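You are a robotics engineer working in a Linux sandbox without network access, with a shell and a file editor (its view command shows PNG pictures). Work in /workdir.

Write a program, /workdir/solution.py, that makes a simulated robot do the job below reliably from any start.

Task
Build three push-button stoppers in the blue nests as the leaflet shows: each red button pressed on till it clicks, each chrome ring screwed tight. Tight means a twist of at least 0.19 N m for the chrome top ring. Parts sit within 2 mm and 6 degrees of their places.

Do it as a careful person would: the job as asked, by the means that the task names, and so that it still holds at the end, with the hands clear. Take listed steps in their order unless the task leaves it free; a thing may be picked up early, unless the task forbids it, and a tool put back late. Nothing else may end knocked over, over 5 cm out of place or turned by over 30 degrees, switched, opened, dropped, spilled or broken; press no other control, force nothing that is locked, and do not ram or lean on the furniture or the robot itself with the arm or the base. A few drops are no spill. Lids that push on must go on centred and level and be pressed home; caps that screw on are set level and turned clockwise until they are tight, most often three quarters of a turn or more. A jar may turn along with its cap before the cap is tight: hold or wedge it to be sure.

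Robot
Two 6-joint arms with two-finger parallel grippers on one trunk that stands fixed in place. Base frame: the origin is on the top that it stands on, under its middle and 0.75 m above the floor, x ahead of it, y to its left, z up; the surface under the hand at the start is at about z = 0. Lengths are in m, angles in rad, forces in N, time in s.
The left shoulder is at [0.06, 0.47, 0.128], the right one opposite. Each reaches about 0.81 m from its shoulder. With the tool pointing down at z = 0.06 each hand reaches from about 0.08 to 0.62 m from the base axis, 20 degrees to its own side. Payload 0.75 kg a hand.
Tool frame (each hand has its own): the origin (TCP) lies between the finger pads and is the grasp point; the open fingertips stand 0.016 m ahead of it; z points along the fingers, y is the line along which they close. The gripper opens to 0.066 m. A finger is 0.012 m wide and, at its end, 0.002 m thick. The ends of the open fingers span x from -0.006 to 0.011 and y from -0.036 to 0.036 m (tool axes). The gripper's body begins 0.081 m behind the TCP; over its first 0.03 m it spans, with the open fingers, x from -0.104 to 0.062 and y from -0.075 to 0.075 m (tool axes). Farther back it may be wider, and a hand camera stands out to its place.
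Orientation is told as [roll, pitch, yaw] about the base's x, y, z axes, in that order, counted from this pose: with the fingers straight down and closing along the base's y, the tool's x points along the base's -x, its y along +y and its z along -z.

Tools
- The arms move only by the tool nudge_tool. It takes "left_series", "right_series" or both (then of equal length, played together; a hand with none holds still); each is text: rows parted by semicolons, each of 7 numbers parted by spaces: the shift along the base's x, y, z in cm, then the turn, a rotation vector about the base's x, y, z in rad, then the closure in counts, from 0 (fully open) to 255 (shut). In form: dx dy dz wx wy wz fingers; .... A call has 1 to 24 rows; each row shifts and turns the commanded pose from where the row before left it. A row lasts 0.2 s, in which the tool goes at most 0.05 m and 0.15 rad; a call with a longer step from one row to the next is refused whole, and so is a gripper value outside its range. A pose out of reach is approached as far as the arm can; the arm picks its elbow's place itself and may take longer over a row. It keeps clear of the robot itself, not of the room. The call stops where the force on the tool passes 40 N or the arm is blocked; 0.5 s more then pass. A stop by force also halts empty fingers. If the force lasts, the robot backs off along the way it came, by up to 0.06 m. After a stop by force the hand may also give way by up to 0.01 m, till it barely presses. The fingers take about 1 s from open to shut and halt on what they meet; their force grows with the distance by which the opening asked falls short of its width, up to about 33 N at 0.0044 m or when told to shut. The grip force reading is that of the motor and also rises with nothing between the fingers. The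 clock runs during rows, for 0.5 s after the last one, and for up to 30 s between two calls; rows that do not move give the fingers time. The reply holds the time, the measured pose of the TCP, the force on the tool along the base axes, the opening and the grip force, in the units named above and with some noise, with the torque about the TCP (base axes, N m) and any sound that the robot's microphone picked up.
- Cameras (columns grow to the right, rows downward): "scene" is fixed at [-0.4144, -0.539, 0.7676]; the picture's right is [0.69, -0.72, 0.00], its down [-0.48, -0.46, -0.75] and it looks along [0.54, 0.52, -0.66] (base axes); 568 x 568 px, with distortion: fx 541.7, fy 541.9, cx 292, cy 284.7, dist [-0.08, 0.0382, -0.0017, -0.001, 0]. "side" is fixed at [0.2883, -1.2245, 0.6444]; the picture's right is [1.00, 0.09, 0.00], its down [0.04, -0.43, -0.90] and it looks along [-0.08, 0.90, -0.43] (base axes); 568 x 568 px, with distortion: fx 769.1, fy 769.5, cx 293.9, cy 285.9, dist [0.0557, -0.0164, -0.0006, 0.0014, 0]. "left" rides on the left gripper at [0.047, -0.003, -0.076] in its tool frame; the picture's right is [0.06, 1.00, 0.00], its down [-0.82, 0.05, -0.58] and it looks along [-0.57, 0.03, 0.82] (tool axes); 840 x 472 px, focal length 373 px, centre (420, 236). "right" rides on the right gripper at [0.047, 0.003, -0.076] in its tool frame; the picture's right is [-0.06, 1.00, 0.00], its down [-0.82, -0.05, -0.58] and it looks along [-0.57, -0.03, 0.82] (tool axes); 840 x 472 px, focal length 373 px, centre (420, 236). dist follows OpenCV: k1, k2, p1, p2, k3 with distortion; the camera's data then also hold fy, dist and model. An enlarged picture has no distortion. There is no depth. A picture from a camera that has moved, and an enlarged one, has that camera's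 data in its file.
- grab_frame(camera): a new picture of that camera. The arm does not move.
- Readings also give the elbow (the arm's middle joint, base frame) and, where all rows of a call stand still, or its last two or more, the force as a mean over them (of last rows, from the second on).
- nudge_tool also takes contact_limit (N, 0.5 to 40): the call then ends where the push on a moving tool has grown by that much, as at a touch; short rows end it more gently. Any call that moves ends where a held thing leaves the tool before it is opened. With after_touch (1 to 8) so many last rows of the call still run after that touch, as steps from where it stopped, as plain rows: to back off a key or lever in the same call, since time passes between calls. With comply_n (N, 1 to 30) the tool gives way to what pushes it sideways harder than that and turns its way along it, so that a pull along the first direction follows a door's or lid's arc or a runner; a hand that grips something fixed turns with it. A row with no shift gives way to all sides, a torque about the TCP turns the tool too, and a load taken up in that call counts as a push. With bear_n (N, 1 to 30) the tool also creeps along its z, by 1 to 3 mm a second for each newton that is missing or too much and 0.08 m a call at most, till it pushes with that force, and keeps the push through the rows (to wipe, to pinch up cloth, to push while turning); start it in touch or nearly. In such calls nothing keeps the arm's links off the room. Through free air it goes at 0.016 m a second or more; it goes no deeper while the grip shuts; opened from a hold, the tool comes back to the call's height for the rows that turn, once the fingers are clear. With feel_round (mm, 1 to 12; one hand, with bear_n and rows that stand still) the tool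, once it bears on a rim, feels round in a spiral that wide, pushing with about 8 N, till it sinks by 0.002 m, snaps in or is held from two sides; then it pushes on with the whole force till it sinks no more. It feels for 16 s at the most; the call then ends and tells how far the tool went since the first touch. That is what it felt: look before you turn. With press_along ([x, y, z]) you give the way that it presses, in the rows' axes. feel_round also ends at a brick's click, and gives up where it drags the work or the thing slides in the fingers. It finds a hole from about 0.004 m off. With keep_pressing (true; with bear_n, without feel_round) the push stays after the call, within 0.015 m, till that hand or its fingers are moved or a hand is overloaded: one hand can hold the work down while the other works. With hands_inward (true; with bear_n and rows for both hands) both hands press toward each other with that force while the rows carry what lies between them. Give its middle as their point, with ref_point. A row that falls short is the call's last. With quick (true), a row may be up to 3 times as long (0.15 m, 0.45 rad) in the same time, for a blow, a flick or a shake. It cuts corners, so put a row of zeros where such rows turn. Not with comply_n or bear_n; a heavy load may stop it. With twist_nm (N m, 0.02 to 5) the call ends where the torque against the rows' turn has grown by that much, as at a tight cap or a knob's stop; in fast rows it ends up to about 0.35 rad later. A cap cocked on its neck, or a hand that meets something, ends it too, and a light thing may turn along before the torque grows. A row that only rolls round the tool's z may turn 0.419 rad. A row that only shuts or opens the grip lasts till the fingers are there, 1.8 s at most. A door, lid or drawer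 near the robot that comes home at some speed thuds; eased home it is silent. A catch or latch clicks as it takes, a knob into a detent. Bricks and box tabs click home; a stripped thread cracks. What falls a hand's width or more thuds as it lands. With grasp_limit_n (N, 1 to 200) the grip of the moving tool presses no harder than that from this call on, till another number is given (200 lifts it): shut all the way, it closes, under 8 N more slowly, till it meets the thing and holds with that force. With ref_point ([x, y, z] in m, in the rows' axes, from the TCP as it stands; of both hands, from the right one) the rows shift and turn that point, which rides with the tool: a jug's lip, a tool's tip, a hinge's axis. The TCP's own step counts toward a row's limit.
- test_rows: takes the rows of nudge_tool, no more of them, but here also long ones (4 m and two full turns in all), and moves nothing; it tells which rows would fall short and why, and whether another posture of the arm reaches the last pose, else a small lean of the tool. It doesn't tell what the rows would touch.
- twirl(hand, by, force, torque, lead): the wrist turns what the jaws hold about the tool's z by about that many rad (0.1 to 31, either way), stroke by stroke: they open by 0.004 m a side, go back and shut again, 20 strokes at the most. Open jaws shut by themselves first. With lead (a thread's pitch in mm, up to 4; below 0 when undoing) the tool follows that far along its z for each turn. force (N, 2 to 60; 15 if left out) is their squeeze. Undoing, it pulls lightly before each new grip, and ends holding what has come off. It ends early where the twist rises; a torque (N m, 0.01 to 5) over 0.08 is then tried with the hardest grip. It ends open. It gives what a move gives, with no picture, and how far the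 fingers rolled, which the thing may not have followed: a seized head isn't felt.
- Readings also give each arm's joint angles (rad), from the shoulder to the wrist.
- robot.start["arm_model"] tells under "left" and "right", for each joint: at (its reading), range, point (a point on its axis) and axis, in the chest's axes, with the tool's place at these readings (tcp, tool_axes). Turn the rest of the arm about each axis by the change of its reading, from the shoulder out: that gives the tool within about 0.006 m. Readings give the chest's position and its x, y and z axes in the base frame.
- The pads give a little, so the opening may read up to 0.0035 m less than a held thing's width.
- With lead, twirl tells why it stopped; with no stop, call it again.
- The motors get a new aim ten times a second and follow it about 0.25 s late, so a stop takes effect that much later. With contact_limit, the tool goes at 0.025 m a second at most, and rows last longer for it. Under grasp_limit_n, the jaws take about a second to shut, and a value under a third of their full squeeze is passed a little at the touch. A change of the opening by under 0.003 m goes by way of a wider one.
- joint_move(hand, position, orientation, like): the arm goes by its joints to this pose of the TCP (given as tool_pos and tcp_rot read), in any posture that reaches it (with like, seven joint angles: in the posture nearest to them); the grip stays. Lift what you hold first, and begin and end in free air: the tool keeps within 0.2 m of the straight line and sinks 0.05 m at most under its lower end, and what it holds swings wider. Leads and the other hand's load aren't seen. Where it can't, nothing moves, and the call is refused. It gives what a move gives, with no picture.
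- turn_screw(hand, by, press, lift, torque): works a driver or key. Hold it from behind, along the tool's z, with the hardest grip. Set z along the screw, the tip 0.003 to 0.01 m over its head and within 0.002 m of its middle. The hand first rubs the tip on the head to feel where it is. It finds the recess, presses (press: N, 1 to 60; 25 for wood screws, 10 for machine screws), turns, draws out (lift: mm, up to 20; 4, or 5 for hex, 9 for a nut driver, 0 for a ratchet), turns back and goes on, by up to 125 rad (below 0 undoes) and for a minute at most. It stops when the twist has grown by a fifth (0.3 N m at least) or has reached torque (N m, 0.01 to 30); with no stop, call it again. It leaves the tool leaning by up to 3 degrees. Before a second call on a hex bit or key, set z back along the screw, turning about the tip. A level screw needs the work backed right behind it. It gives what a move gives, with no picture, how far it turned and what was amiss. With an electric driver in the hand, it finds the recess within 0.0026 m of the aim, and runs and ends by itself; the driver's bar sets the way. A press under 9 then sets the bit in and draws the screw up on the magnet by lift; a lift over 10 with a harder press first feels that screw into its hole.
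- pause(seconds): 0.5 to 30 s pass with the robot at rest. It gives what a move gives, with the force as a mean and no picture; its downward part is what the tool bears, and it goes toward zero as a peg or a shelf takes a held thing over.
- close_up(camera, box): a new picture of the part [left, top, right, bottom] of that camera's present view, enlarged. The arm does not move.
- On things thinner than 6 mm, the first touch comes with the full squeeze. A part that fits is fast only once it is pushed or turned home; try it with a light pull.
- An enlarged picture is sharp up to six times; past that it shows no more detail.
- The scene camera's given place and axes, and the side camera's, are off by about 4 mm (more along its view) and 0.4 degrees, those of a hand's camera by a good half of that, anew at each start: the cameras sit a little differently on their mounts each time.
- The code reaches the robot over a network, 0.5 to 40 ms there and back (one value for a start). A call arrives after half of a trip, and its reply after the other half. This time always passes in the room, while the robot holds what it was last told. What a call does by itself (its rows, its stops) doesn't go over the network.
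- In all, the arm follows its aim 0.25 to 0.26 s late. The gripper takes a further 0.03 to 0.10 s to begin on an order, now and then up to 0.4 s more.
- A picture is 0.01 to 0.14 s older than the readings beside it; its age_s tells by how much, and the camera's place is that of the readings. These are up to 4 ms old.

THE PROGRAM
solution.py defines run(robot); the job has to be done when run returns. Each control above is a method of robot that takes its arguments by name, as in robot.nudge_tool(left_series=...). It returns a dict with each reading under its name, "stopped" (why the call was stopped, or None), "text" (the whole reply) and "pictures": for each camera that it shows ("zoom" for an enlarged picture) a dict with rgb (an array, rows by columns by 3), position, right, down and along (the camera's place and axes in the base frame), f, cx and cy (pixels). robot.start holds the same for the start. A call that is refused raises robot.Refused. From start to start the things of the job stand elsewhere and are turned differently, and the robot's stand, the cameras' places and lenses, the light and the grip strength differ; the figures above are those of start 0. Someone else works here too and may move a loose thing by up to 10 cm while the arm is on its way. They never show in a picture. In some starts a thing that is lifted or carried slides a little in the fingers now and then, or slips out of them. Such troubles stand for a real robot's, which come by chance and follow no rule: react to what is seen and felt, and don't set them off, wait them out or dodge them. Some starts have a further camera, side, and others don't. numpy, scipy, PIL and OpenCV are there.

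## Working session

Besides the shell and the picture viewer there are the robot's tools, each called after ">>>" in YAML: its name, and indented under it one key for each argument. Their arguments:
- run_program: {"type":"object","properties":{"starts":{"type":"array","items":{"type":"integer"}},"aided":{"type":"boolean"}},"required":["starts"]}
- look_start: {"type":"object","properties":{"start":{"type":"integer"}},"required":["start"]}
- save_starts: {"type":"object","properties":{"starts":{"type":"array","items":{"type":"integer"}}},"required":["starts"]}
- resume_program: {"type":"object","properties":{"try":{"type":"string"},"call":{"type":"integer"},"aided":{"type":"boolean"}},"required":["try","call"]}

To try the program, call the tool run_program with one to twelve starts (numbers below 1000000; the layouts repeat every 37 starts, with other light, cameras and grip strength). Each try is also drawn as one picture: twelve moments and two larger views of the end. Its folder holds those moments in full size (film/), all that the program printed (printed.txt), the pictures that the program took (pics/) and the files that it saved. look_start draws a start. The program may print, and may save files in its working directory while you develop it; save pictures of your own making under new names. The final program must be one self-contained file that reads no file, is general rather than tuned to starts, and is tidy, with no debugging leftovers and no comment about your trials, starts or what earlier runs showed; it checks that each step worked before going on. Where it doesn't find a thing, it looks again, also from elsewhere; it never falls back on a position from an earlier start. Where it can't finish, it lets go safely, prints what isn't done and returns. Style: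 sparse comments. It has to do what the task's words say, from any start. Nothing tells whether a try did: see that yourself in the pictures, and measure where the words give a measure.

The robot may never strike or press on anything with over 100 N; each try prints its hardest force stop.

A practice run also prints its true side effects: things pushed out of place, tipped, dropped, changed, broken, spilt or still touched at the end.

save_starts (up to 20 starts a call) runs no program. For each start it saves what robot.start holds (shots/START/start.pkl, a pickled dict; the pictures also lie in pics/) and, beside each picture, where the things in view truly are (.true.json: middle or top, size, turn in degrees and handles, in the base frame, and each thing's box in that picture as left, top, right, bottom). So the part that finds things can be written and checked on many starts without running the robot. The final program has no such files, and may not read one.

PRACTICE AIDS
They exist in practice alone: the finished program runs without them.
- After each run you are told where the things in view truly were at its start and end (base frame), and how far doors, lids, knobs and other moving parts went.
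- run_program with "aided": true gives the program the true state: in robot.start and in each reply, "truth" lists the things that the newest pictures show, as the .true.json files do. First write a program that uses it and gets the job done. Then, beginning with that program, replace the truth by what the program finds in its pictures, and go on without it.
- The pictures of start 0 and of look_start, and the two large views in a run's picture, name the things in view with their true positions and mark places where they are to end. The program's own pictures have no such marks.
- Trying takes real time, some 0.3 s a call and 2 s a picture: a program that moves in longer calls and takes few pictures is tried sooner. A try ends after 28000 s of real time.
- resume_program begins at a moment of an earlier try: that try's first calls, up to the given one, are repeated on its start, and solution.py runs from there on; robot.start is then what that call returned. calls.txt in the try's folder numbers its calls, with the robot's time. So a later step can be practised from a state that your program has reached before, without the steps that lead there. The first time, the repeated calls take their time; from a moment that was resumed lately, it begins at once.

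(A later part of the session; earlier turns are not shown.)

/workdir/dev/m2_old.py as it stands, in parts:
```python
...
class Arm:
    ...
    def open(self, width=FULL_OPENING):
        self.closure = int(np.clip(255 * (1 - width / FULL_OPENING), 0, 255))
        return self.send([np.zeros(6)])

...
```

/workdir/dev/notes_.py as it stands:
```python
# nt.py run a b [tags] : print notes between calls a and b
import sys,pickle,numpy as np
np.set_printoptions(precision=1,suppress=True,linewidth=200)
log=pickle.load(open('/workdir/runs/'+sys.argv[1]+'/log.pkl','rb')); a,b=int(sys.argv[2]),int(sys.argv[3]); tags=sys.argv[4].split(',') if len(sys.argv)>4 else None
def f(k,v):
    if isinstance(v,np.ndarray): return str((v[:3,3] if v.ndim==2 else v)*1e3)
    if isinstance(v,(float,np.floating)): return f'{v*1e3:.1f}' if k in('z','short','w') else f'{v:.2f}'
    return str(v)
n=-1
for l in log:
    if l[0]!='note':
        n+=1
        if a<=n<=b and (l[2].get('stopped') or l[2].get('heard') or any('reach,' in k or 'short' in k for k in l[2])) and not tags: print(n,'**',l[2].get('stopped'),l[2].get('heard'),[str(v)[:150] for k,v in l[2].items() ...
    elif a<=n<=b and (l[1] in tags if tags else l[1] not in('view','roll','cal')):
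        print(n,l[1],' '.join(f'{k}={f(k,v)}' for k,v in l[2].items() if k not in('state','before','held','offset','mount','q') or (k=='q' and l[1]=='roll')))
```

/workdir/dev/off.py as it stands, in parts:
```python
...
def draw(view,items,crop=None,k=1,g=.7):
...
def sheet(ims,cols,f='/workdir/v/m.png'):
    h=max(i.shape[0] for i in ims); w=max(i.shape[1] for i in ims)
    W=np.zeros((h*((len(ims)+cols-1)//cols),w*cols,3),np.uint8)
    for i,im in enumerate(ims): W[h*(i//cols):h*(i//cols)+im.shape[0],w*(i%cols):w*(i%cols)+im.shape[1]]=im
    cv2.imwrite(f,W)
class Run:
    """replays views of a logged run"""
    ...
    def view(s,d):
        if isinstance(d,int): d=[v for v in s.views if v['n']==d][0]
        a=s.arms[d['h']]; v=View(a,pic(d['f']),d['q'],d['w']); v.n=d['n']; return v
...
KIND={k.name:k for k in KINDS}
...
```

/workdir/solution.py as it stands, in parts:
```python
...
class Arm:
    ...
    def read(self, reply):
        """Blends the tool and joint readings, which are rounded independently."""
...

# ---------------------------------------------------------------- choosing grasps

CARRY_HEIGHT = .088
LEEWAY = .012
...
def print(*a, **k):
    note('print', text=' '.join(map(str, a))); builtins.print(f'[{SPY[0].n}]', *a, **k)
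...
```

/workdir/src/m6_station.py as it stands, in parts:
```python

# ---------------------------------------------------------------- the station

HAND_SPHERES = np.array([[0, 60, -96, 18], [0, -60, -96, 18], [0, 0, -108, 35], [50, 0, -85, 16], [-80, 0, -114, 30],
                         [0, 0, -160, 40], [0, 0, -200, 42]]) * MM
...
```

>>> run_program:
  starts: [82,83,84,85,86,87,88,89,90,91,92,93]
  aided: true

```text
start 82: the program ran to its end; ended at 1337 s after 982 calls; force stops 0; side effects: none; picture: runs/022_start82/film.png
truly, at the start (base frame, m): white stopper valve middle [0.031, 0.261, 0.031], turned 147.0 degrees; orange valve gasket middle [0.265, 0.42, 0.036], turned -90.0 degrees; black stopper body middle [0.364, 0.517, 0.021], turned -55.0 degrees; small steel spring middle [0.302, 0.037, 0.011], turned 114.0 degrees; white stopper valve middle [0.17, 0.387, 0.031], turned -76.0 degrees; orange valve gasket middle [0.265, 0.35, 0.036], turned -90.0 degrees; black stopper body middle [0.127, 0.246, 0.021], turned -135.0 degrees; small steel spring middle [0.248, -0.175, 0.017], turned 33.0 degrees; white stopper valve middle [0.386, 0.38, 0.031], turned -177.0 degrees; orange valve gasket middle [0.265, 0.28, 0.036], turned -90.0 degrees; black stopper body middle [0.222, 0.539, 0.021], turned 38.0 degrees; small steel spring middle [0.015, -0.118, 0.011], turned -24.0 degrees; red push button middle [0.102, -0.081, 0.008], turned -154.0 degrees; chrome top ring middle [0.158, -0.276, 0.01], turned 129.0 degrees; red push button middle [0.186, -0.123, 0.008], turned 29.0 degrees; chrome top ring middle [0.335, 0.102, 0.01], turned 106.0 degrees
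truly, at the end (base frame, m): white stopper valve middle [0.225, -0.016, 0.041], turned 71.0 degrees; orange valve gasket middle [0.225, 0.154, 0.016], turned -31.0 degrees; black stopper body middle [0.221, 0.069, 0.039], turned -93.0 degrees; small steel spring middle [0.225, 0.069, 0.051], turned 112.0 degrees; white stopper valve middle [0.225, 0.155, 0.041], turned -33.0 degrees; orange valve gasket middle [0.226, 0.069, 0.016], turned 1.0 degrees; black stopper body middle [0.221, -0.016, 0.039], turned -92.0 degrees; small steel spring middle [0.224, 0.154, 0.051], turned -4.0 degrees; white stopper valve middle [0.225, 0.07, 0.041], turned 2.0 degrees; orange valve gasket middle [0.225, -0.016, 0.016], turned -40.0 degrees; black stopper body middle [0.221, 0.154, 0.039], turned -93.0 degrees; small steel spring middle [0.226, -0.016, 0.051], turned -77.0 degrees; red push button middle [0.225, 0.155, 0.07], turned -80.0 degrees; chrome top ring middle [0.225, 0.154, 0.061], turned 102.0 degrees; red push button middle [0.225, 0.07, 0.07], turned 28.0 degrees; chrome top ring middle [0.225, 0.069, 0.061], turned -78.0 degrees
drop body [269] a body slipped out of the fingers
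[337] a body does not lie as expected
drop spring [474] the right arm was stopped on its way: injected slip
[499] a spring is not where it was
[700] a ring is not where it was
end 982 1337.4

start 83: the program ran to its end; ended at 1317 s after 959 calls; force stops 0; side effects: none; picture: runs/022_start83/film.png
truly, at the start (base frame, m): white stopper valve middle [0.361, 0.479, 0.031], turned 8.0 degrees; orange valve gasket middle [0.365, 0.37, 0.036], turned -90.0 degrees; black stopper body middle [0.269, 0.34, 0.021], turned 95.0 degrees; small steel spring middle [0.481, -0.364, 0.011], turned -37.0 degrees; white stopper valve middle [0.251, 0.192, 0.031], turned 146.0 degrees; orange valve gasket middle [0.365, 0.3, 0.036], turned -90.0 degrees; black stopper body middle [0.258, 0.258, 0.021], turned 86.0 degrees; small steel spring middle [0.457, -0.237, 0.011], turned 38.0 degrees; white stopper valve middle [0.445, 0.528, 0.031], turned -101.0 degrees; orange valve gasket middle [0.365, 0.23, 0.036], turned -90.0 degrees; black stopper body middle [0.434, 0.124, 0.021], turned 164.0 degrees; small steel spring middle [0.197, -0.048, 0.011], turned 90.0 degrees; red push button middle [0.18, -0.134, 0.008], turned 138.0 degrees; chrome top ring middle [0.414, -0.118, 0.01], turned 78.0 degrees; red push button middle [0.27, -0.24, 0.008], turned -23.0 degrees; chrome top ring middle [0.58, -0.245, 0.01], turned -156.0 degrees
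truly, at the end (base frame, m): white stopper valve middle [0.325, 0.02, 0.041], turned -170.0 degrees; orange valve gasket middle [0.325, 0.104, 0.016], turned -61.0 degrees; black stopper body middle [0.321, 0.104, 0.039], turned -93.0 degrees; small steel spring middle [0.325, -0.066, 0.051], turned -48.0 degrees; white stopper valve middle [0.325, -0.066, 0.041], turned 23.0 degrees; orange valve gasket middle [0.325, 0.019, 0.016], turned -41.0 degrees; black stopper body middle [0.321, 0.019, 0.039], turned -93.0 degrees; small steel spring middle [0.325, 0.019, 0.051], turned 69.0 degrees; white stopper valve middle [0.325, 0.105, 0.041], turned -59.0 degrees; orange valve gasket middle [0.325, -0.066, 0.016], turned 89.0 degrees; black stopper body middle [0.322, -0.066, 0.039], turned -93.0 degrees; small steel spring middle [0.325, 0.104, 0.051], turned 163.0 degrees; red push button middle [0.325, 0.105, 0.07], turned -149.0 degrees; chrome top ring middle [0.325, 0.104, 0.061], turned -136.0 degrees; red push button middle [0.325, 0.02, 0.07], turned -25.0 degrees; chrome top ring middle [0.325, 0.019, 0.061], turned 52.0 degrees
[197] a gasket is not where it was
drop gasket [216] the left arm was stopped on its way: injected slip
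[239] a gasket is not where it was
drop body [352] a body is not where it was
end 959 1317.3

start 84: the program ran to its end; ended at 1457 s after 1060 calls; force stops 0; side effects: none; picture: runs/022_start84/film.png
truly, at the start (base frame, m): white stopper valve middle [0.276, 0.338, 0.031], turned 65.0 degrees; orange valve gasket middle [0.365, 0.37, 0.036], turned -90.0 degrees; black stopper body middle [0.506, 0.341, 0.021], turned -24.0 degrees; small steel spring middle [0.57, -0.375, 0.011], turned 115.0 degrees; white stopper valve middle [0.238, 0.431, 0.031], turned 41.0 degrees; orange valve gasket middle [0.365, 0.3, 0.036], turned -90.0 degrees; black stopper body middle [0.205, 0.266, 0.021], turned 111.0 degrees; small steel spring middle [0.297, -0.31, 0.011], turned 93.0 degrees; white stopper valve middle [0.462, 0.26, 0.031], turned 127.0 degrees; orange valve gasket middle [0.365, 0.23, 0.036], turned -90.0 degrees; black stopper body middle [0.439, 0.161, 0.021], turned -31.0 degrees; small steel spring middle [0.385, -0.27, 0.017], turned -175.0 degrees; red push button middle [0.439, -0.357, 0.008], turned 118.0 degrees; chrome top ring middle [0.151, -0.224, 0.01], turned 111.0 degrees; red push button middle [0.234, -0.14, 0.008], turned -81.0 degrees; chrome top ring middle [0.542, -0.26, 0.01], turned 160.0 degrees
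truly, at the end (base frame, m): white stopper valve middle [0.325, 0.019, 0.041], turned -104.0 degrees; orange valve gasket middle [0.326, 0.104, 0.016], turned -62.0 degrees; black stopper body middle [0.321, 0.019, 0.039], turned -93.0 degrees; small steel spring middle [0.325, -0.066, 0.051], turned 132.0 degrees; white stopper valve middle [0.325, 0.104, 0.041], turned -96.0 degrees; orange valve gasket middle [0.325, 0.019, 0.016], turned -44.0 degrees; black stopper body middle [0.321, 0.104, 0.039], turned -93.0 degrees; small steel spring middle [0.325, 0.02, 0.051], turned 122.0 degrees; white stopper valve middle [0.325, -0.066, 0.041], turned 65.0 degrees; orange valve gasket middle [0.325, -0.066, 0.016], turned 162.0 degrees; black stopper body middle [0.321, -0.066, 0.039], turned -93.0 degrees; small steel spring middle [0.325, 0.104, 0.051], turned -168.0 degrees; red push button middle [0.325, -0.066, 0.07], turned 101.0 degrees; chrome top ring middle [0.325, 0.104, 0.061], turned -20.0 degrees; red push button middle [0.325, 0.104, 0.07], turned -129.0 degrees; chrome top ring middle [0.325, 0.019, 0.061], turned -54.0 degrees
drop valve [193] a valve slipped out of the fingers
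[236] a valve cannot be taken that way
[248] a valve cannot be taken that way
drop body [520] a body slipped out of the fingers
end 1060 1456.9

start 85: the program ran to its end; ended at 1537 s after 1082 calls; force stops 0; side effects: none; picture: runs/022_start85/film.png
truly, at the start (base frame, m): white stopper valve middle [0.137, 0.111, 0.031], turned 28.0 degrees; orange valve gasket middle [0.315, 0.32, 0.036], turned -90.0 degrees; black stopper body middle [0.487, 0.265, 0.021], turned 83.0 degrees; small steel spring middle [0.398, -0.314, 0.011], turned 65.0 degrees; white stopper valve middle [0.364, -0.02, 0.031], turned -53.0 degrees; orange valve gasket middle [0.315, 0.25, 0.036], turned -90.0 degrees; black stopper body middle [0.171, 0.298, 0.021], turned -65.0 degrees; small steel spring middle [0.452, -0.474, 0.011], turned -104.0 degrees; white stopper valve middle [0.287, 0.397, 0.031], turned -81.0 degrees; orange valve gasket middle [0.315, 0.18, 0.036], turned -90.0 degrees; black stopper body middle [0.393, 0.151, 0.021], turned -122.0 degrees; small steel spring middle [0.348, -0.152, 0.011], turned 43.0 degrees; red push button middle [0.41, -0.268, 0.008], turned 114.0 degrees; chrome top ring middle [0.194, -0.4, 0.01], turned -16.0 degrees; red push button middle [0.119, 0.009, 0.008], turned 26.0 degrees; chrome top ring middle [0.137, -0.241, 0.01], turned 68.0 degrees
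truly, at the end (base frame, m): white stopper valve middle [0.275, 0.055, 0.041], turned 56.0 degrees; orange valve gasket middle [0.275, -0.115, 0.016], turned 135.0 degrees; black stopper body middle [0.271, -0.031, 0.039], turned -93.0 degrees; small steel spring middle [0.275, -0.031, 0.051], turned -12.0 degrees; white stopper valve middle [0.275, -0.115, 0.041], turned 68.0 degrees; orange valve gasket middle [0.275, 0.055, 0.016], turned -4.0 degrees; black stopper body middle [0.271, 0.054, 0.039], turned -92.0 degrees; small steel spring middle [0.275, -0.116, 0.051], turned -112.0 degrees; white stopper valve middle [0.275, -0.031, 0.041], turned -67.0 degrees; orange valve gasket middle [0.275, -0.031, 0.016], turned -159.0 degrees; black stopper body middle [0.271, -0.116, 0.039], turned -92.0 degrees; small steel spring middle [0.274, 0.054, 0.051], turned -4.0 degrees; red push button middle [0.275, -0.115, 0.07], turned 83.0 degrees; chrome top ring middle [0.275, 0.054, 0.061], turned 73.0 degrees; red push button middle [0.275, 0.055, 0.07], turned -8.0 degrees; chrome top ring middle [0.275, -0.031, 0.061], turned -130.0 degrees
[144] a valve is not where it was
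[149] a valve is not where it was
drop gasket [253] a gasket is not where it was
[258] a gasket is not where it was
drop body [375] the right arm was stopped on its way: injected slip
[478] a body does not lie as expected
[564] a body is not where it was
[802] a ring is not where it was
[807] a ring is not where it was
end 1082 1536.9

start 86: the program ran to its end; ended at 2046 s after 1325 calls; force stops 0; side effects: none; picture: runs/022_start86/film.png
truly, at the start (base frame, m): white stopper valve middle [0.487, 0.42, 0.031], turned -15.0 degrees; orange valve gasket middle [0.365, 0.37, 0.036], turned -90.0 degrees; black stopper body middle [0.291, 0.488, 0.021], turned 28.0 degrees; small steel spring middle [0.138, -0.283, 0.011], turned 114.0 degrees; white stopper valve middle [0.137, 0.159, 0.031], turned -176.0 degrees; orange valve gasket middle [0.365, 0.3, 0.036], turned -90.0 degrees; black stopper body middle [0.465, 0.31, 0.021], turned 34.0 degrees; small steel spring middle [0.292, -0.172, 0.011], turned -80.0 degrees; white stopper valve middle [0.401, 0.126, 0.031], turned -3.0 degrees; orange valve gasket middle [0.365, 0.23, 0.036], turned -90.0 degrees; black stopper body middle [0.448, 0.024, 0.021], turned 155.0 degrees; small steel spring middle [0.223, -0.286, 0.011], turned -24.0 degrees; red push button middle [0.495, -0.334, 0.008], turned -121.0 degrees; chrome top ring middle [0.18, -0.01, 0.01], turned 30.0 degrees; red push button middle [0.304, -0.389, 0.008], turned -37.0 degrees; chrome top ring middle [0.574, -0.16, 0.01], turned -58.0 degrees
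truly, at the end (base frame, m): white stopper valve middle [0.325, 0.104, 0.041], turned -16.0 degrees; orange valve gasket middle [0.326, 0.105, 0.016], turned -58.0 degrees; black stopper body middle [0.321, 0.019, 0.039], turned -93.0 degrees; small steel spring middle [0.325, 0.019, 0.051], turned -144.0 degrees; white stopper valve middle [0.325, 0.02, 0.041], turned 73.0 degrees; orange valve gasket middle [0.324, 0.019, 0.016], turned -45.0 degrees; black stopper body middle [0.322, 0.104, 0.039], turned -91.0 degrees; small steel spring middle [0.325, 0.104, 0.051], turned -106.0 degrees; white stopper valve middle [0.325, -0.065, 0.041], turned -36.0 degrees; orange valve gasket middle [0.325, -0.065, 0.016], turned 153.0 degrees; black stopper body middle [0.321, -0.066, 0.039], turned -93.0 degrees; red push button middle [0.325, 0.02, 0.07], turned -110.0 degrees; chrome top ring middle [0.325, 0.019, 0.061], turned -105.0 degrees; red push button middle [0.325, -0.065, 0.07], turned -39.0 degrees; chrome top ring middle [0.325, -0.066, 0.061], turned 120.0 degrees; red push button middle [0.325, 0.104, 0.07], turned 54.0 degrees
drop body [331] the left arm was stopped on its way: injected slip
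[402] a body is not where it was
drop ring [681] a ring slipped out of the fingers
[1069] a ring is not where it was
[1074] a ring is not where it was
[1080] a ring is not where it was
[1182] a ring is not where it was
[1187] a ring is not where it was
[1192] a ring is not where it was
[1197] a ring is not where it was
[1202] a ring is not where it was
[1208] a ring is not where it was
[1309] a ring is not where it was
[1314] a ring is not where it was
[1319] a ring is not where it was
[1325] Not done: stopper 3 lacks its ring
end 1325 2046.1

start 87: the program ran to its end; ended at 1185 s after 911 calls; force stops 0; side effects: none; picture: runs/022_start87/film.png
truly, at the start (base frame, m): white stopper valve middle [0.419, 0.106, 0.031], turned -79.0 degrees; orange valve gasket middle [0.365, 0.37, 0.036], turned -90.0 degrees; black stopper body middle [0.283, 0.397, 0.021], turned 115.0 degrees; small steel spring middle [0.223, -0.004, 0.011], turned -176.0 degrees; white stopper valve middle [0.509, 0.344, 0.031], turned -115.0 degrees; orange valve gasket middle [0.365, 0.3, 0.036], turned -90.0 degrees; black stopper body middle [0.45, -0.035, 0.021], turned 104.0 degrees; small steel spring middle [0.455, -0.458, 0.011], turned 154.0 degrees; white stopper valve middle [0.184, 0.353, 0.031], turned -24.0 degrees; orange valve gasket middle [0.365, 0.23, 0.036], turned -90.0 degrees; black stopper body middle [0.196, 0.25, 0.021], turned -30.0 degrees; small steel spring middle [0.198, -0.436, 0.011], turned -58.0 degrees; red push button middle [0.432, -0.32, 0.008], turned -39.0 degrees; chrome top ring middle [0.393, -0.419, 0.01], turned 1.0 degrees; red push button middle [0.293, -0.254, 0.008], turned -175.0 degrees; chrome top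 ring middle [0.205, -0.342, 0.01], turned 99.0 degrees
truly, at the end (base frame, m): white stopper valve middle [0.325, -0.066, 0.041], turned -95.0 degrees; orange valve gasket middle [0.324, 0.104, 0.016], turned -68.0 degrees; black stopper body middle [0.321, 0.104, 0.039], turned -92.0 degrees; small steel spring middle [0.325, 0.104, 0.051], turned -133.0 degrees; white stopper valve middle [0.325, 0.02, 0.041], turned 79.0 degrees; orange valve gasket middle [0.325, 0.019, 0.016], turned -39.0 degrees; black stopper body middle [0.321, -0.066, 0.039], turned -93.0 degrees; small steel spring middle [0.325, -0.066, 0.051], turned -151.0 degrees; white stopper valve middle [0.325, 0.105, 0.041], turned 16.0 degrees; orange valve gasket middle [0.325, -0.066, 0.016], turned 146.0 degrees; black stopper body middle [0.321, 0.019, 0.039], turned -93.0 degrees; small steel spring middle [0.325, 0.019, 0.051], turned 119.0 degrees; red push button middle [0.325, -0.066, 0.07], turned -7.0 degrees; chrome top ring middle [0.325, -0.066, 0.061], turned -163.0 degrees; red push button middle [0.325, 0.02, 0.07], turned -161.0 degrees; chrome top ring middle [0.325, 0.019, 0.061], turned -170.0 degrees
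drop spring [408] a spring slipped out of the fingers
drop button [522] a button slipped out of the fingers
end 911 1185.0

start 88: the program ran to its end; ended at 1632 s after 1098 calls; force stops 0; side effects: none; picture: runs/022_start88/film.png
truly, at the start (base frame, m): white stopper valve middle [0.512, 0.371, 0.031], turned -47.0 degrees; orange valve gasket middle [0.315, 0.42, 0.036], turned -90.0 degrees; black stopper body middle [0.4, 0.24, 0.021], turned 151.0 degrees; small steel spring middle [0.31, -0.244, 0.017], turned 101.0 degrees; white stopper valve middle [0.152, 0.262, 0.031], turned 70.0 degrees; orange valve gasket middle [0.315, 0.35, 0.036], turned -90.0 degrees; black stopper body middle [0.425, 0.415, 0.021], turned -170.0 degrees; white stopper valve middle [0.17, 0.206, 0.031], turned -84.0 degrees; orange valve gasket middle [0.315, 0.28, 0.036], turned -90.0 degrees; black stopper body middle [0.216, 0.41, 0.021], turned 114.0 degrees; small steel spring middle [0.232, -0.131, 0.011], turned -2.0 degrees; red push button middle [0.397, 0.061, 0.008], turned 20.0 degrees; chrome top ring middle [0.177, -0.278, 0.01], turned -69.0 degrees; red push button middle [0.524, -0.195, 0.008], turned -32.0 degrees; chrome top ring middle [0.404, -0.239, 0.01], turned -78.0 degrees; red push button middle [0.447, -0.386, 0.008], turned 111.0 degrees
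truly, at the end (base frame, m): white stopper valve middle [0.275, 0.155, 0.041], turned -110.0 degrees; orange valve gasket middle [0.274, 0.154, 0.016], turned -70.0 degrees; black stopper body middle [0.271, -0.016, 0.039], turned -92.0 degrees; small steel spring middle [0.275, 0.069, 0.051], turned 148.0 degrees; white stopper valve middle [0.275, 0.07, 0.041], turned 144.0 degrees; orange valve gasket middle [0.276, 0.07, 0.016], turned -40.0 degrees; black stopper body middle [0.271, 0.069, 0.039], turned -92.0 degrees; white stopper valve middle [0.275, -0.015, 0.041], turned 58.0 degrees; orange valve gasket middle [0.274, -0.016, 0.016], turned -40.0 degrees; black stopper body middle [0.271, 0.154, 0.039], turned -93.0 degrees; small steel spring middle [0.275, 0.154, 0.051], turned 72.0 degrees; red push button middle [0.275, 0.154, 0.07], turned 47.0 degrees; chrome top ring middle [0.275, -0.016, 0.061], turned -155.0 degrees; red push button middle [0.275, 0.07, 0.07], turned -63.0 degrees; chrome top ring middle [0.275, 0.154, 0.061], turned 177.0 degrees; red push button middle [0.275, -0.015, 0.07], turned 109.0 degrees
drop valve [77] a valve slipped out of the fingers
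[395] a body is not where it was
drop body [402] a body cannot be taken that way
[410] a body is not where it was
[417] a body is not where it was
[463] a body is not where it was
[657] a spring does not lie as expected
end 1098 1632.3

start 89: the program ran to its end; ended at 1574 s after 1108 calls; force stops 0; side effects: none; picture: runs/022_start89/film.png
truly, at the start (base frame, m): white stopper valve middle [0.337, 0.079, 0.031], turned -27.0 degrees; orange valve gasket middle [0.265, 0.32, 0.036], turned -90.0 degrees; black stopper body middle [0.374, 0.297, 0.021], turned 2.0 degrees; small steel spring middle [0.308, -0.002, 0.011], turned 75.0 degrees; white stopper valve middle [0.097, 0.223, 0.031], turned -10.0 degrees; orange valve gasket middle [0.265, 0.25, 0.036], turned -90.0 degrees; black stopper body middle [0.35, 0.408, 0.021], turned -178.0 degrees; small steel spring middle [0.137, -0.198, 0.011], turned -64.0 degrees; white stopper valve middle [0.355, -0.002, 0.031], turned -60.0 degrees; orange valve gasket middle [0.265, 0.18, 0.036], turned -90.0 degrees; black stopper body middle [0.147, 0.04, 0.021], turned 45.0 degrees; small steel spring middle [0.213, -0.42, 0.011], turned -38.0 degrees; red push button middle [0.144, -0.312, 0.008], turned 149.0 degrees; chrome top ring middle [0.335, -0.116, 0.01], turned 21.0 degrees; red push button middle [0.213, -0.49, 0.008], turned -121.0 degrees; chrome top ring middle [0.404, -0.295, 0.01], turned 159.0 degrees
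truly, at the end (base frame, m): white stopper valve middle [0.225, -0.031, 0.041], turned -165.0 degrees; orange valve gasket middle [0.225, 0.054, 0.016], turned -64.0 degrees; black stopper body middle [0.221, -0.116, 0.039], turned -93.0 degrees; small steel spring middle [0.226, -0.03, 0.051], turned 74.0 degrees; white stopper valve middle [0.225, 0.055, 0.041], turned 63.0 degrees; orange valve gasket middle [0.225, -0.03, 0.016], turned -45.0 degrees; black stopper body middle [0.222, -0.03, 0.039], turned -92.0 degrees; small steel spring middle [0.225, -0.115, 0.051], turned -139.0 degrees; white stopper valve middle [0.225, -0.116, 0.041], turned 57.0 degrees; orange valve gasket middle [0.225, -0.116, 0.016], turned 119.0 degrees; black stopper body middle [0.221, 0.054, 0.039], turned -93.0 degrees; small steel spring middle [0.224, 0.054, 0.051], turned -101.0 degrees; red push button middle [0.225, -0.031, 0.07], turned 116.0 degrees; chrome top ring middle [0.225, 0.054, 0.061], turned 113.0 degrees; red push button middle [0.225, -0.116, 0.07], turned -79.0 degrees; chrome top ring middle [0.226, -0.031, 0.061], turned -65.0 degrees
[426] a spring cannot be taken that way
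[434] a spring is not where it was
[507] a spring is not where it was
drop button [769] a button slipped out of the fingers
drop ring [1001] a ring slipped out of the fingers
end 1108 1574.3

start 90: the program ran to its end; ended at 1390 s after 1013 calls; force stops 0; side effects: none; picture: runs/022_start90/film.png
truly, at the start (base frame, m): white stopper valve middle [0.56, 0.348, 0.031], turned 140.0 degrees; orange valve gasket middle [0.315, 0.42, 0.036], turned -90.0 degrees; black stopper body middle [0.404, 0.476, 0.021], turned 144.0 degrees; small steel spring middle [0.134, -0.033, 0.011], turned 174.0 degrees; white stopper valve middle [0.188, 0.011, 0.031], turned 122.0 degrees; orange valve gasket middle [0.315, 0.35, 0.036], turned -90.0 degrees; black stopper body middle [0.294, 0.54, 0.021], turned -28.0 degrees; small steel spring middle [0.236, -0.215, 0.011], turned 85.0 degrees; white stopper valve middle [0.417, 0.375, 0.031], turned -38.0 degrees; orange valve gasket middle [0.315, 0.28, 0.036], turned -90.0 degrees; black stopper body middle [0.39, 0.145, 0.021], turned 16.0 degrees; small steel spring middle [0.532, -0.178, 0.011], turned -142.0 degrees; red push button middle [0.079, -0.274, 0.008], turned -171.0 degrees; chrome top ring middle [0.414, 0.018, 0.01], turned -144.0 degrees; red push button middle [0.05, -0.108, 0.008], turned -1.0 degrees; chrome top ring middle [0.305, -0.422, 0.01], turned 61.0 degrees
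truly, at the end (base frame, m): white stopper valve middle [0.275, 0.069, 0.041], turned 14.0 degrees; orange valve gasket middle [0.276, 0.154, 0.016], turned -65.0 degrees; black stopper body middle [0.271, 0.069, 0.039], turned -93.0 degrees; small steel spring middle [0.275, 0.155, 0.051], turned -130.0 degrees; white stopper valve middle [0.275, -0.015, 0.041], turned -133.0 degrees; orange valve gasket middle [0.275, 0.069, 0.016], turned -45.0 degrees; black stopper body middle [0.271, 0.154, 0.039], turned -92.0 degrees; small steel spring middle [0.275, -0.016, 0.051], turned 72.0 degrees; white stopper valve middle [0.275, 0.155, 0.041], turned -22.0 degrees; orange valve gasket middle [0.275, -0.016, 0.016], turned -40.0 degrees; black stopper body middle [0.271, -0.016, 0.039], turned -93.0 degrees; small steel spring middle [0.275, 0.07, 0.051], turned -166.0 degrees; red push button middle [0.275, -0.015, 0.07], turned 99.0 degrees; chrome top ring middle [0.275, 0.154, 0.061], turned 50.0 degrees; red push button middle [0.275, 0.069, 0.07], turned -18.0 degrees; chrome top ring middle [0.275, -0.016, 0.061], turned 15.0 degrees
drop gasket [212] a gasket is not where it was
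[430] a spring is not where it was
drop button [581] the right arm was stopped on its way: injected slip
end 1013 1389.9

start 91: the program ran to its end; ended at 1693 s after 966 calls; force stops 0; side effects: none; picture: runs/022_start91/film.png
truly, at the start (base frame, m): white stopper valve middle [0.15, 0.27, 0.031], turned -132.0 degrees; orange valve gasket middle [0.315, 0.32, 0.036], turned -90.0 degrees; black stopper body middle [0.058, 0.305, 0.021], turned 176.0 degrees; small steel spring middle [0.443, -0.323, 0.011], turned 167.0 degrees; white stopper valve middle [0.418, 0.298, 0.031], turned -52.0 degrees; orange valve gasket middle [0.315, 0.25, 0.036], turned -90.0 degrees; black stopper body middle [0.368, 0.445, 0.021], turned -63.0 degrees; small steel spring middle [0.359, -0.203, 0.011], turned 12.0 degrees; white stopper valve middle [0.223, -0.211, 0.031], turned 140.0 degrees; orange valve gasket middle [0.315, 0.18, 0.036], turned -90.0 degrees; black stopper body middle [0.377, 0.061, 0.021], turned -172.0 degrees; red push button middle [0.183, 0.051, 0.008], turned -5.0 degrees; chrome top ring middle [0.375, -0.073, 0.01], turned -11.0 degrees; red push button middle [0.115, -0.19, 0.008], turned -27.0 degrees; chrome top ring middle [0.084, -0.09, 0.01], turned -83.0 degrees; red push button middle [0.309, -0.455, 0.008], turned 12.0 degrees
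truly, at the end (base frame, m): white stopper valve middle [0.275, -0.03, 0.041], turned 75.0 degrees; orange valve gasket middle [0.274, 0.055, 0.016], turned -77.0 degrees; black stopper body middle [0.271, -0.031, 0.039], turned -93.0 degrees; small steel spring middle [0.275, -0.116, 0.051], turned 103.0 degrees; white stopper valve middle [0.274, 0.055, 0.041], turned -20.0 degrees; orange valve gasket middle [0.275, -0.031, 0.016], turned 126.0 degrees; black stopper body middle [0.507, 0.373, 0.024], turned -3.0 degrees; small steel spring middle [0.275, -0.031, 0.051], turned -33.0 degrees; white stopper valve middle [0.275, -0.116, 0.041], turned 73.0 degrees; orange valve gasket middle [0.275, -0.116, 0.016], turned -111.0 degrees; black stopper body middle [0.271, -0.116, 0.039], turned -93.0 degrees; small steel spring middle [0.246, -0.312, 0.011], turned -57.0 degrees; red push button middle [0.275, -0.03, 0.07], turned -51.0 degrees; chrome top ring middle [0.275, -0.031, 0.061], turned -145.0 degrees; red push button middle [0.275, -0.116, 0.07], turned -92.0 degrees; chrome top ring middle [0.084, -0.09, 0.01], turned -83.0 degrees
drop body [401] the left arm was stopped on its way: injected slip
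[410] a body is out of reach
[414] a body is out of reach
[418] a body is out of reach
[527] a body is out of reach
[531] a body is out of reach
[535] a body is out of reach
[839] a body is out of reach
[843] a body is out of reach
[847] a body is out of reach
[953] a body is out of reach
[957] a body is out of reach
[961] a body is out of reach
[966] Not done: stopper 3 lacks its body, spring, button, ring
end 966 1692.8

start 92: the program ran to its end; ended at 1455 s after 1035 calls; force stops 0; side effects: none; picture: runs/022_start92/film.png
truly, at the start (base frame, m): white stopper valve middle [0.218, 0.474, 0.031], turned -128.0 degrees; orange valve gasket middle [0.365, 0.37, 0.036], turned -90.0 degrees; black stopper body middle [0.437, 0.212, 0.021], turned -123.0 degrees; small steel spring middle [0.164, -0.237, 0.011], turned 46.0 degrees; white stopper valve middle [0.435, 0.384, 0.031], turned 160.0 degrees; orange valve gasket middle [0.365, 0.3, 0.036], turned -90.0 degrees; black stopper body middle [0.408, 0.052, 0.021], turned -102.0 degrees; small steel spring middle [0.364, -0.139, 0.008], turned -1.0 degrees; white stopper valve middle [0.5, 0.469, 0.031], turned 56.0 degrees; orange valve gasket middle [0.365, 0.23, 0.036], turned -90.0 degrees; black stopper body middle [0.19, 0.1, 0.021], turned -124.0 degrees; small steel spring middle [0.28, -0.297, 0.011], turned -176.0 degrees; red push button middle [0.304, -0.421, 0.008], turned 10.0 degrees; chrome top ring middle [0.436, -0.129, 0.01], turned 135.0 degrees; red push button middle [0.432, -0.218, 0.008], turned 168.0 degrees; chrome top ring middle [0.507, -0.371, 0.01], turned -74.0 degrees
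truly, at the end (base frame, m): white stopper valve middle [0.325, 0.105, 0.041], turned -116.0 degrees; orange valve gasket middle [0.325, 0.104, 0.016], turned -66.0 degrees; black stopper body middle [0.321, 0.019, 0.039], turned -93.0 degrees; small steel spring middle [0.325, 0.019, 0.051], turned 103.0 degrees; white stopper valve middle [0.325, -0.066, 0.041], turned 83.0 degrees; orange valve gasket middle [0.325, 0.019, 0.016], turned 35.0 degrees; black stopper body middle [0.321, 0.104, 0.039], turned -92.0 degrees; small steel spring middle [0.325, 0.104, 0.051], turned -108.0 degrees; white stopper valve middle [0.325, 0.019, 0.041], turned -128.0 degrees; orange valve gasket middle [0.325, -0.066, 0.016], turned 107.0 degrees; black stopper body middle [0.321, -0.066, 0.039], turned -93.0 degrees; small steel spring middle [0.325, -0.066, 0.051], turned 153.0 degrees; red push button middle [0.325, -0.066, 0.07], turned -7.0 degrees; chrome top ring middle [0.325, 0.104, 0.061], turned -46.0 degrees; red push button middle [0.325, 0.104, 0.07], turned 152.0 degrees; chrome top ring middle [0.325, -0.066, 0.061], turned 178.0 degrees
drop gasket [276] the left arm was stopped on its way: injected slip
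drop body [364] a body slipped out of the fingers
[374] a body is not where it was
[382] a body is not where it was
[753] a ring is not where it was
end 1035 1454.7

start 93: the program ran to its end; ended at 1272 s after 961 calls; force stops 0; side effects: none; picture: runs/022_start93/film.png
truly, at the start (base frame, m): white stopper valve middle [0.222, -0.032, 0.031], turned 80.0 degrees; orange valve gasket middle [0.365, 0.37, 0.036], turned -90.0 degrees; black stopper body middle [0.21, 0.408, 0.021], turned 0.0 degrees; small steel spring middle [0.442, -0.444, 0.011], turned -119.0 degrees; white stopper valve middle [0.448, 0.39, 0.031], turned -11.0 degrees; orange valve gasket middle [0.365, 0.3, 0.036], turned -90.0 degrees; black stopper body middle [0.231, 0.229, 0.021], turned 25.0 degrees; small steel spring middle [0.231, -0.356, 0.011], turned 32.0 degrees; white stopper valve middle [0.447, 0.212, 0.031], turned -179.0 degrees; orange valve gasket middle [0.365, 0.23, 0.036], turned -90.0 degrees; black stopper body middle [0.453, 0.088, 0.021], turned 119.0 degrees; small steel spring middle [0.331, -0.413, 0.011], turned -127.0 degrees; red push button middle [0.415, -0.004, 0.008], turned -113.0 degrees; chrome top ring middle [0.462, -0.105, 0.01], turned -5.0 degrees; red push button middle [0.206, 0.085, 0.008], turned 77.0 degrees; chrome top ring middle [0.529, -0.287, 0.01], turned -24.0 degrees
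truly, at the end (base frame, m): white stopper valve middle [0.325, -0.065, 0.041], turned -173.0 degrees; orange valve gasket middle [0.325, 0.019, 0.016], turned -141.0 degrees; black stopper body middle [0.321, 0.104, 0.039], turned -92.0 degrees; small steel spring middle [0.326, -0.065, 0.051], turned -106.0 degrees; white stopper valve middle [0.325, 0.105, 0.041], turned 0.0 degrees; orange valve gasket middle [0.325, 0.104, 0.016], turned -115.0 degrees; black stopper body middle [0.321, 0.019, 0.039], turned -92.0 degrees; white stopper valve middle [0.325, 0.02, 0.041], turned 30.0 degrees; orange valve gasket middle [0.326, -0.065, 0.016], turned -127.0 degrees; black stopper body middle [0.322, -0.065, 0.039], turned -91.0 degrees; small steel spring middle [0.325, 0.019, 0.051], turned -63.0 degrees; red push button middle [0.325, 0.02, 0.07], turned -67.0 degrees; chrome top ring middle [0.325, 0.104, 0.061], turned -158.0 degrees; red push button middle [0.325, 0.105, 0.07], turned 134.0 degrees; chrome top ring middle [0.325, 0.019, 0.061], turned -156.0 degrees; red push button middle [0.325, -0.065, 0.07], turned 131.0 degrees
[173] a gasket is not where it was
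drop gasket [225] the left arm was stopped on its way: injected slip
[243] a gasket is not where it was
drop body [408] the left arm was stopped on its way: injected slip
end 961 1272.0
```

```bash
cd /workdir; rm -rf keep/src_022; cp -r src keep/src_022; cat dev/g4.py; python3 dev/g4.py 022
```

```text
# failed sights of normal runs: was a part of that kind ever there?
exec(open('/workdir/dev/off.py').read())
for name in [os.path.basename(d) for d in sorted(glob.glob('/workdir/runs/'+sys.argv[1]+'*'))]:
    R=Run(name); n=-1; ever=[]; out=[]; G=gauge(R)
    for l in R.log:
        if l[0]!='note':
            n+=1
            for o in l[2].get('truth') or []: ever.append((n,o['name'],carry(G,o['centre']),o))
        elif l[1]=='fit': cur=l[2]
        elif l[1]=='print' and ('where it was' in l[2]['text'] or 'expected' in l[2]['text'] or 'that way' in l[2]['text']):
            was=[e for e in ever if distance(e[2],cur['at'])<.012]; same=[e for e in was if e[1].endswith(cur['kind'])]
            now=[e for e in same if e[0]>=n-6]
            loc=carry(inverse(R.S.jig),cur['at'])*1e3
            out.append(f"{n}:{cur['kind']} q{cur['quality']:.2f} {'STILL' if now else 'moved' if same else 'ghost:'+(was[-1][1].split()[-1] if was else '-')} {l[2]['text'].split()[-1]} j{loc.round().astype(int).tolist()}")
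    print(name[9:],' | '.join(out))
82 337:body q0.80 STILL expected j[154, -394, 21] | 499:spring q0.66 STILL was j[25, -246, 17] | 700:ring q0.63 STILL was j[-68, -346, 9]
83 197:gasket q1.02 STILL was j[41, 210, 36] | 239:gasket q0.94 STILL was j[-17, 184, 2] | 352:body q0.67 STILL was j[106, 102, 21]
84 236:valve q0.94 STILL way j[-120, 101, 10] | 248:valve q0.93 STILL way j[-122, 101, 10]
85 144:valve q1.00 STILL was j[-138, 142, 31] | 149:valve q0.82 STILL was j[-137, 141, 31] | 253:gasket q1.12 STILL was j[40, 280, 36] | 258:gasket q0.65 STILL was j[40, 209, 36] | 478:body q0.83 STILL expected j[-117, -70, 21] | 564:body q0.79 STILL was j[-100, 330, 21] | 802:ring q0.62 STILL was j[-81, -369, 10] | 807:ring q0.66 STILL was j[-80, -369, 8]
86 402:body q0.83 STILL was j[-122, -140, 21] | 1069:ring q0.78 ghost:- was j[168, -496, 8] | 1074:ring q0.79 ghost:- was j[168, -496, 8] | 1080:ring q0.76 ghost:- was j[168, -496, 8] | 1182:ring q0.83 ghost:- was j[168, -496, 8] | 1187:ring q0.77 ghost:- was j[168, -496, 8] | 1192:ring q0.80 ghost:- was j[168, -496, 8] | 1197:ring q0.73 ghost:- was j[168, -496, 8] | 1202:ring q0.77 ghost:- was j[168, -496, 8] | 1208:ring q0.77 ghost:- was j[168, -496, 8] | 1309:ring q0.73 ghost:- was j[166, -498, 10] | 1314:ring q0.81 ghost:- was j[168, -496, 8] | 1319:ring q0.84 ghost:- was j[168, -496, 8]
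87 
88 395:body q0.93 STILL was j[-63, 340, 21] | 402:body q0.92 STILL way j[-62, 339, 21] | 410:body q0.84 STILL was j[152, 341, 21] | 417:body q0.71 STILL was j[245, 321, 21] | 463:body q0.96 STILL was j[-63, 339, 21] | 657:spring q0.74 ghost:- expected j[38, -328, 17]
89 426:spring q0.95 STILL way j[-12, -389, 11] | 434:spring q0.95 STILL was j[-11, -389, 11] | 507:spring q0.70 STILL was j[-11, -389, 11]
90 212:gasket q1.30 STILL was j[40, 279, 36] | 430:spring q0.89 STILL was j[-39, -285, 11]
91 
92 374:body q0.70 STILL was j[89, 50, 20] | 382:body q0.92 STILL was j[-132, 80, 21] | 753:ring q0.82 STILL was j[179, -389, 9]
93 173:gasket q1.05 STILL was j[41, 209, 36] | 243:gasket q1.00 moved was j[41, 279, 37]
```

```bash
cd /workdir && python3 dev/n9.py 022
```

```text
start82 151 valve inspect fails | 617 button h2 slid [-0.1, -0.1, 2.8, -0.0, -0.3, -0.0]
start83 221 gasket inspect fails | 223 gasket inspect fails | 225 gasket inspect fails | 259 gasket h3 slid [0.2, 0.1, 2.2, 0.0, 0.5, -0.0] | 396 body inspect fails | 461 body h3 slid [-0.0, -0.1, -0.2, -0.1, -0.9, -5.6]
start84 308 valve h4 slid [-1.3, 0.0, 2.2, -0.0, 0.4, 0.0]
start85 121 valve h4 slid [-1.4, -0.1, 2.3, 0.0, 0.6, -0.0] | 378 body inspect fails | 380 body inspect fails | 382 body inspect fails | 420 body h1 slid [-3.3, -0.4, 1.0, -0.0, 4.1, 0.0] | 430 body h4 slid [2.0, 0.1, 5.0, 0.0, -0.7, -0.1] | 605 body inspect fails
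start86 77 valve h3 slid [-1.5, 0.1, 2.9, 0.0, 1.7, -0.0] | 311 body inspect fails | 330 heard thud
start87 167 valve inspect fails | 216 gasket h2 slid [-2.6, 0.2, 0.0, 0.0, -0.1, 0.0] | 309 body inspect fails
start88 172 valve h4 slid [-0.6, -0.0, 0.5, -0.0, 5.3, 0.0]
start89 676 spring put short 17.8
start90 229 gasket h2 slid [-2.3, 0.1, -0.3, 0.1, 0.6, -0.0] | 585 button inspect fails | 587 button inspect fails | 589 button inspect fails | 762 ring inspect fails
start91 286 gasket h2 slid [-2.6, 0.2, 0.8, 0.1, 0.6, 0.0] | 400 heard thud | 615 button h3 slid [0.6, 0.2, 3.9, 0.0, -2.1, 0.0]
start92 223 valve inspect fails | 275 heard thud | 520 body inspect fails | 539 spring h3 slid [1.8, 0.2, -2.3, -0.0, 1.5, 0.0] | 615 spring h2 slid [-2.5, 0.4, 8.4, 0.0, 3.7, -0.0] | 774 ring h3 slid [-0.6, -0.5, 2.3, 0.0, 0.4, 0.0]
start93 228 gasket inspect fails | 230 gasket inspect fails | 232 gasket inspect fails | 234 gasket inspect fails | 236 gasket inspect fails | 238 gasket inspect fails | 695 ring h2 slid [-2.3, -0.0, -0.1, -0.0, -10.5, -0.0]
stopover 294 [0. 0. 0. 0. 1.] 0.07
('valve', 'pick') 42 [-1.39 -0.66  0.18  0.7   1.12] 0.08
('valve', 'put') 40 [1.09 1.23 2.02 2.69 3.59] 2.08
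('gasket', 'pick') 40 [-0.91 -0.38  0.21  0.9   1.48] 0.24
('gasket', 'put') 37 [-3.05 -1.35 -0.26  0.65  1.3 ] -0.34
('body', 'pick') 52 [-1.99 -0.56 -0.01  0.78  0.91] 0.01
('body', 'put') 45 [-0.23  0.91  1.77  2.14  2.65] 1.63
('spring', 'pick') 38 [-1.35 -0.65  0.2   0.95  1.29] 0.17
('spring', 'put') 37 [-1.59 -0.51 -0.04  0.56 17.8 ] 0.46
('button', 'pick') 40 [-3.42 -1.12 -0.02  0.65  2.08] -0.17
('button', 'put') 37 [0.53 1.09 1.94 2.52 3.29] 1.82
('ring', 'pick') 37 [-2.25 -0.92  0.06  0.57  2.07] -0.02
('ring', 'put') 35 [0.21 1.21 1.91 2.96 4.32] 1.99
('ring', 'screw') 68 [-1.67 -0.67  0.04  0.7   1.61] 0.03
angle 34 [9.37 9.41 9.48 9.56 9.62] 9.48
twist 34 [0.35 0.39 0.43 0.63 0.91] 0.49
strokes 34 [2. 2. 2. 2. 2.] 2.0
```

```bash
cd /workdir && python3 dev/notes_.py 022_start83 192 206 | cut -c1-200; python3 dev/notes_.py 022_start85 140 156 | cut -c1-200; diff keep/src_021b/m6_station.py <(python3 - <<'E'
s=open('/workdir/runs/021_start38/solution.py').read(); i=s.index('\n\n# ---------------------------------------------------------------- the station'); j=s.index('\n\n# ---------------------------------------------------------------- choosing grasps'); print(s[i:j],end='')
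E
)
```

```text
195 inspect> kind=valve index=2 ok=True stem=[ 0.  -0.2  0. ]
195 fit kind=gasket at=[366.8 227.5  36. ] index=0 quality=1.02
195 pick kind=gasket arm=left yaw=1.31 lean=-0.50 put_yaw=2.88 cost=5.22 grip=0.00 target=[324.8 -68.1  14. ]
197 sight> ok=False pose=[366.8 227.5  34. ] kind=gasket
197 print text=a gasket is not where it was
197 recover kind=gasket
198 examine kind=gasket at=[366.8 227.5  36. ] tilt=0.00 quality=0.77
200 part_at at=[365.5 227.7  36.2] tilt=0.00 quality=0.99 seen=1
200 examine> at=[365.5 227.7  36.1] tilt=0.00 quality=1
200 fit kind=gasket at=[365.5 227.7  36.1] index=0 quality=1
200 pick kind=gasket arm=left yaw=3.67 lean=-0.50 put_yaw=2.88 cost=5.22 grip=0.00 target=[324.8 -68.1  14. ]
202 sight> ok=True pose=[366.  226.9  34.4] kind=gasket
205 sight> ok=True pose=[365.9 226.8  34.7] kind=gasket
140 inspect> kind=valve index=0 ok=True stem=[ 0.4 -0.5  0. ]
140 fit kind=valve at=[138.2 111.5  30.9] index=1 quality=1.00
140 pick kind=valve arm=left yaw=4.97 lean=0.25 put_yaw=4.97 cost=2.27 grip=0.04 target=[276.7 -29.2  10. ]
144 sight> ok=False pose=[138.2 111.5  -0.1] kind=valve
144 print text=a valve is not where it was
144 recover kind=valve
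145 examine kind=valve at=[138.2 111.5  30.9] tilt=0.00 quality=0.75
147 part_at at=[138.4 111.3  31.3] tilt=0.00 quality=0.96 seen=1
147 examine> at=[138.4 111.2  31.1] tilt=0.00 quality=0.82
147 fit kind=valve at=[138.4 111.2  31.1] index=1 quality=0.82
147 pick kind=valve arm=left yaw=4.19 lean=0.25 put_yaw=4.97 cost=2.40 grip=0.04 target=[276.7 -29.2  10. ]
149 sight> ok=False pose=[138.4 111.2   0.1] kind=valve
149 print text=a valve is not where it was
149 recover kind=valve
150 examine kind=valve at=[138.4 111.2  31.1] tilt=0.00 quality=0.57
152 part_at at=[138.3 111.2  31.3] tilt=0.00 quality=0.96 seen=1
152 examine> at=[138.3 111.1  31.1] tilt=0.00 quality=0.79
152 fit kind=valve at=[286. 397.  31.] index=1 quality=0.89
152 pick kind=valve arm=left yaw=4.71 lean=0.25 put_yaw=4.97 cost=2.50 grip=0.04 target=[276.7 -29.2  10. ]
154 sight> ok=True pose=[286.1 397.2  -0.3] kind=valve
```

```bash
cd /workdir && cat > dev/h4.py <<'E'
exec(open('/workdir/dev/off.py').read())
ims=[]
for name in [os.path.basename(d) for d in sorted(glob.glob('/workdir/runs/'+sys.argv[1]+'*'))]:
    R=Run(name)
    for d in R.views:
        s=d['tags'].get('sight>')
        if s and not s['ok'] and len(ims)<12:
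            v=R.view(d); k=KIND[s['kind']]; im=draw(v,[(k.outline,s['pose'],(0,0,255))]); im=cv2.resize(im,None,fx=.5,fy=.5).copy()
            cv2.putText(im,f"{name[9:]}:{d['n']} {k.name} w{d['w']:.3f}",(3,13),0,.45,(0,255,255)); ims.append(im)
sheet(ims,3)
E
python3 dev/h4.py 022
```

```text
(no output)
```

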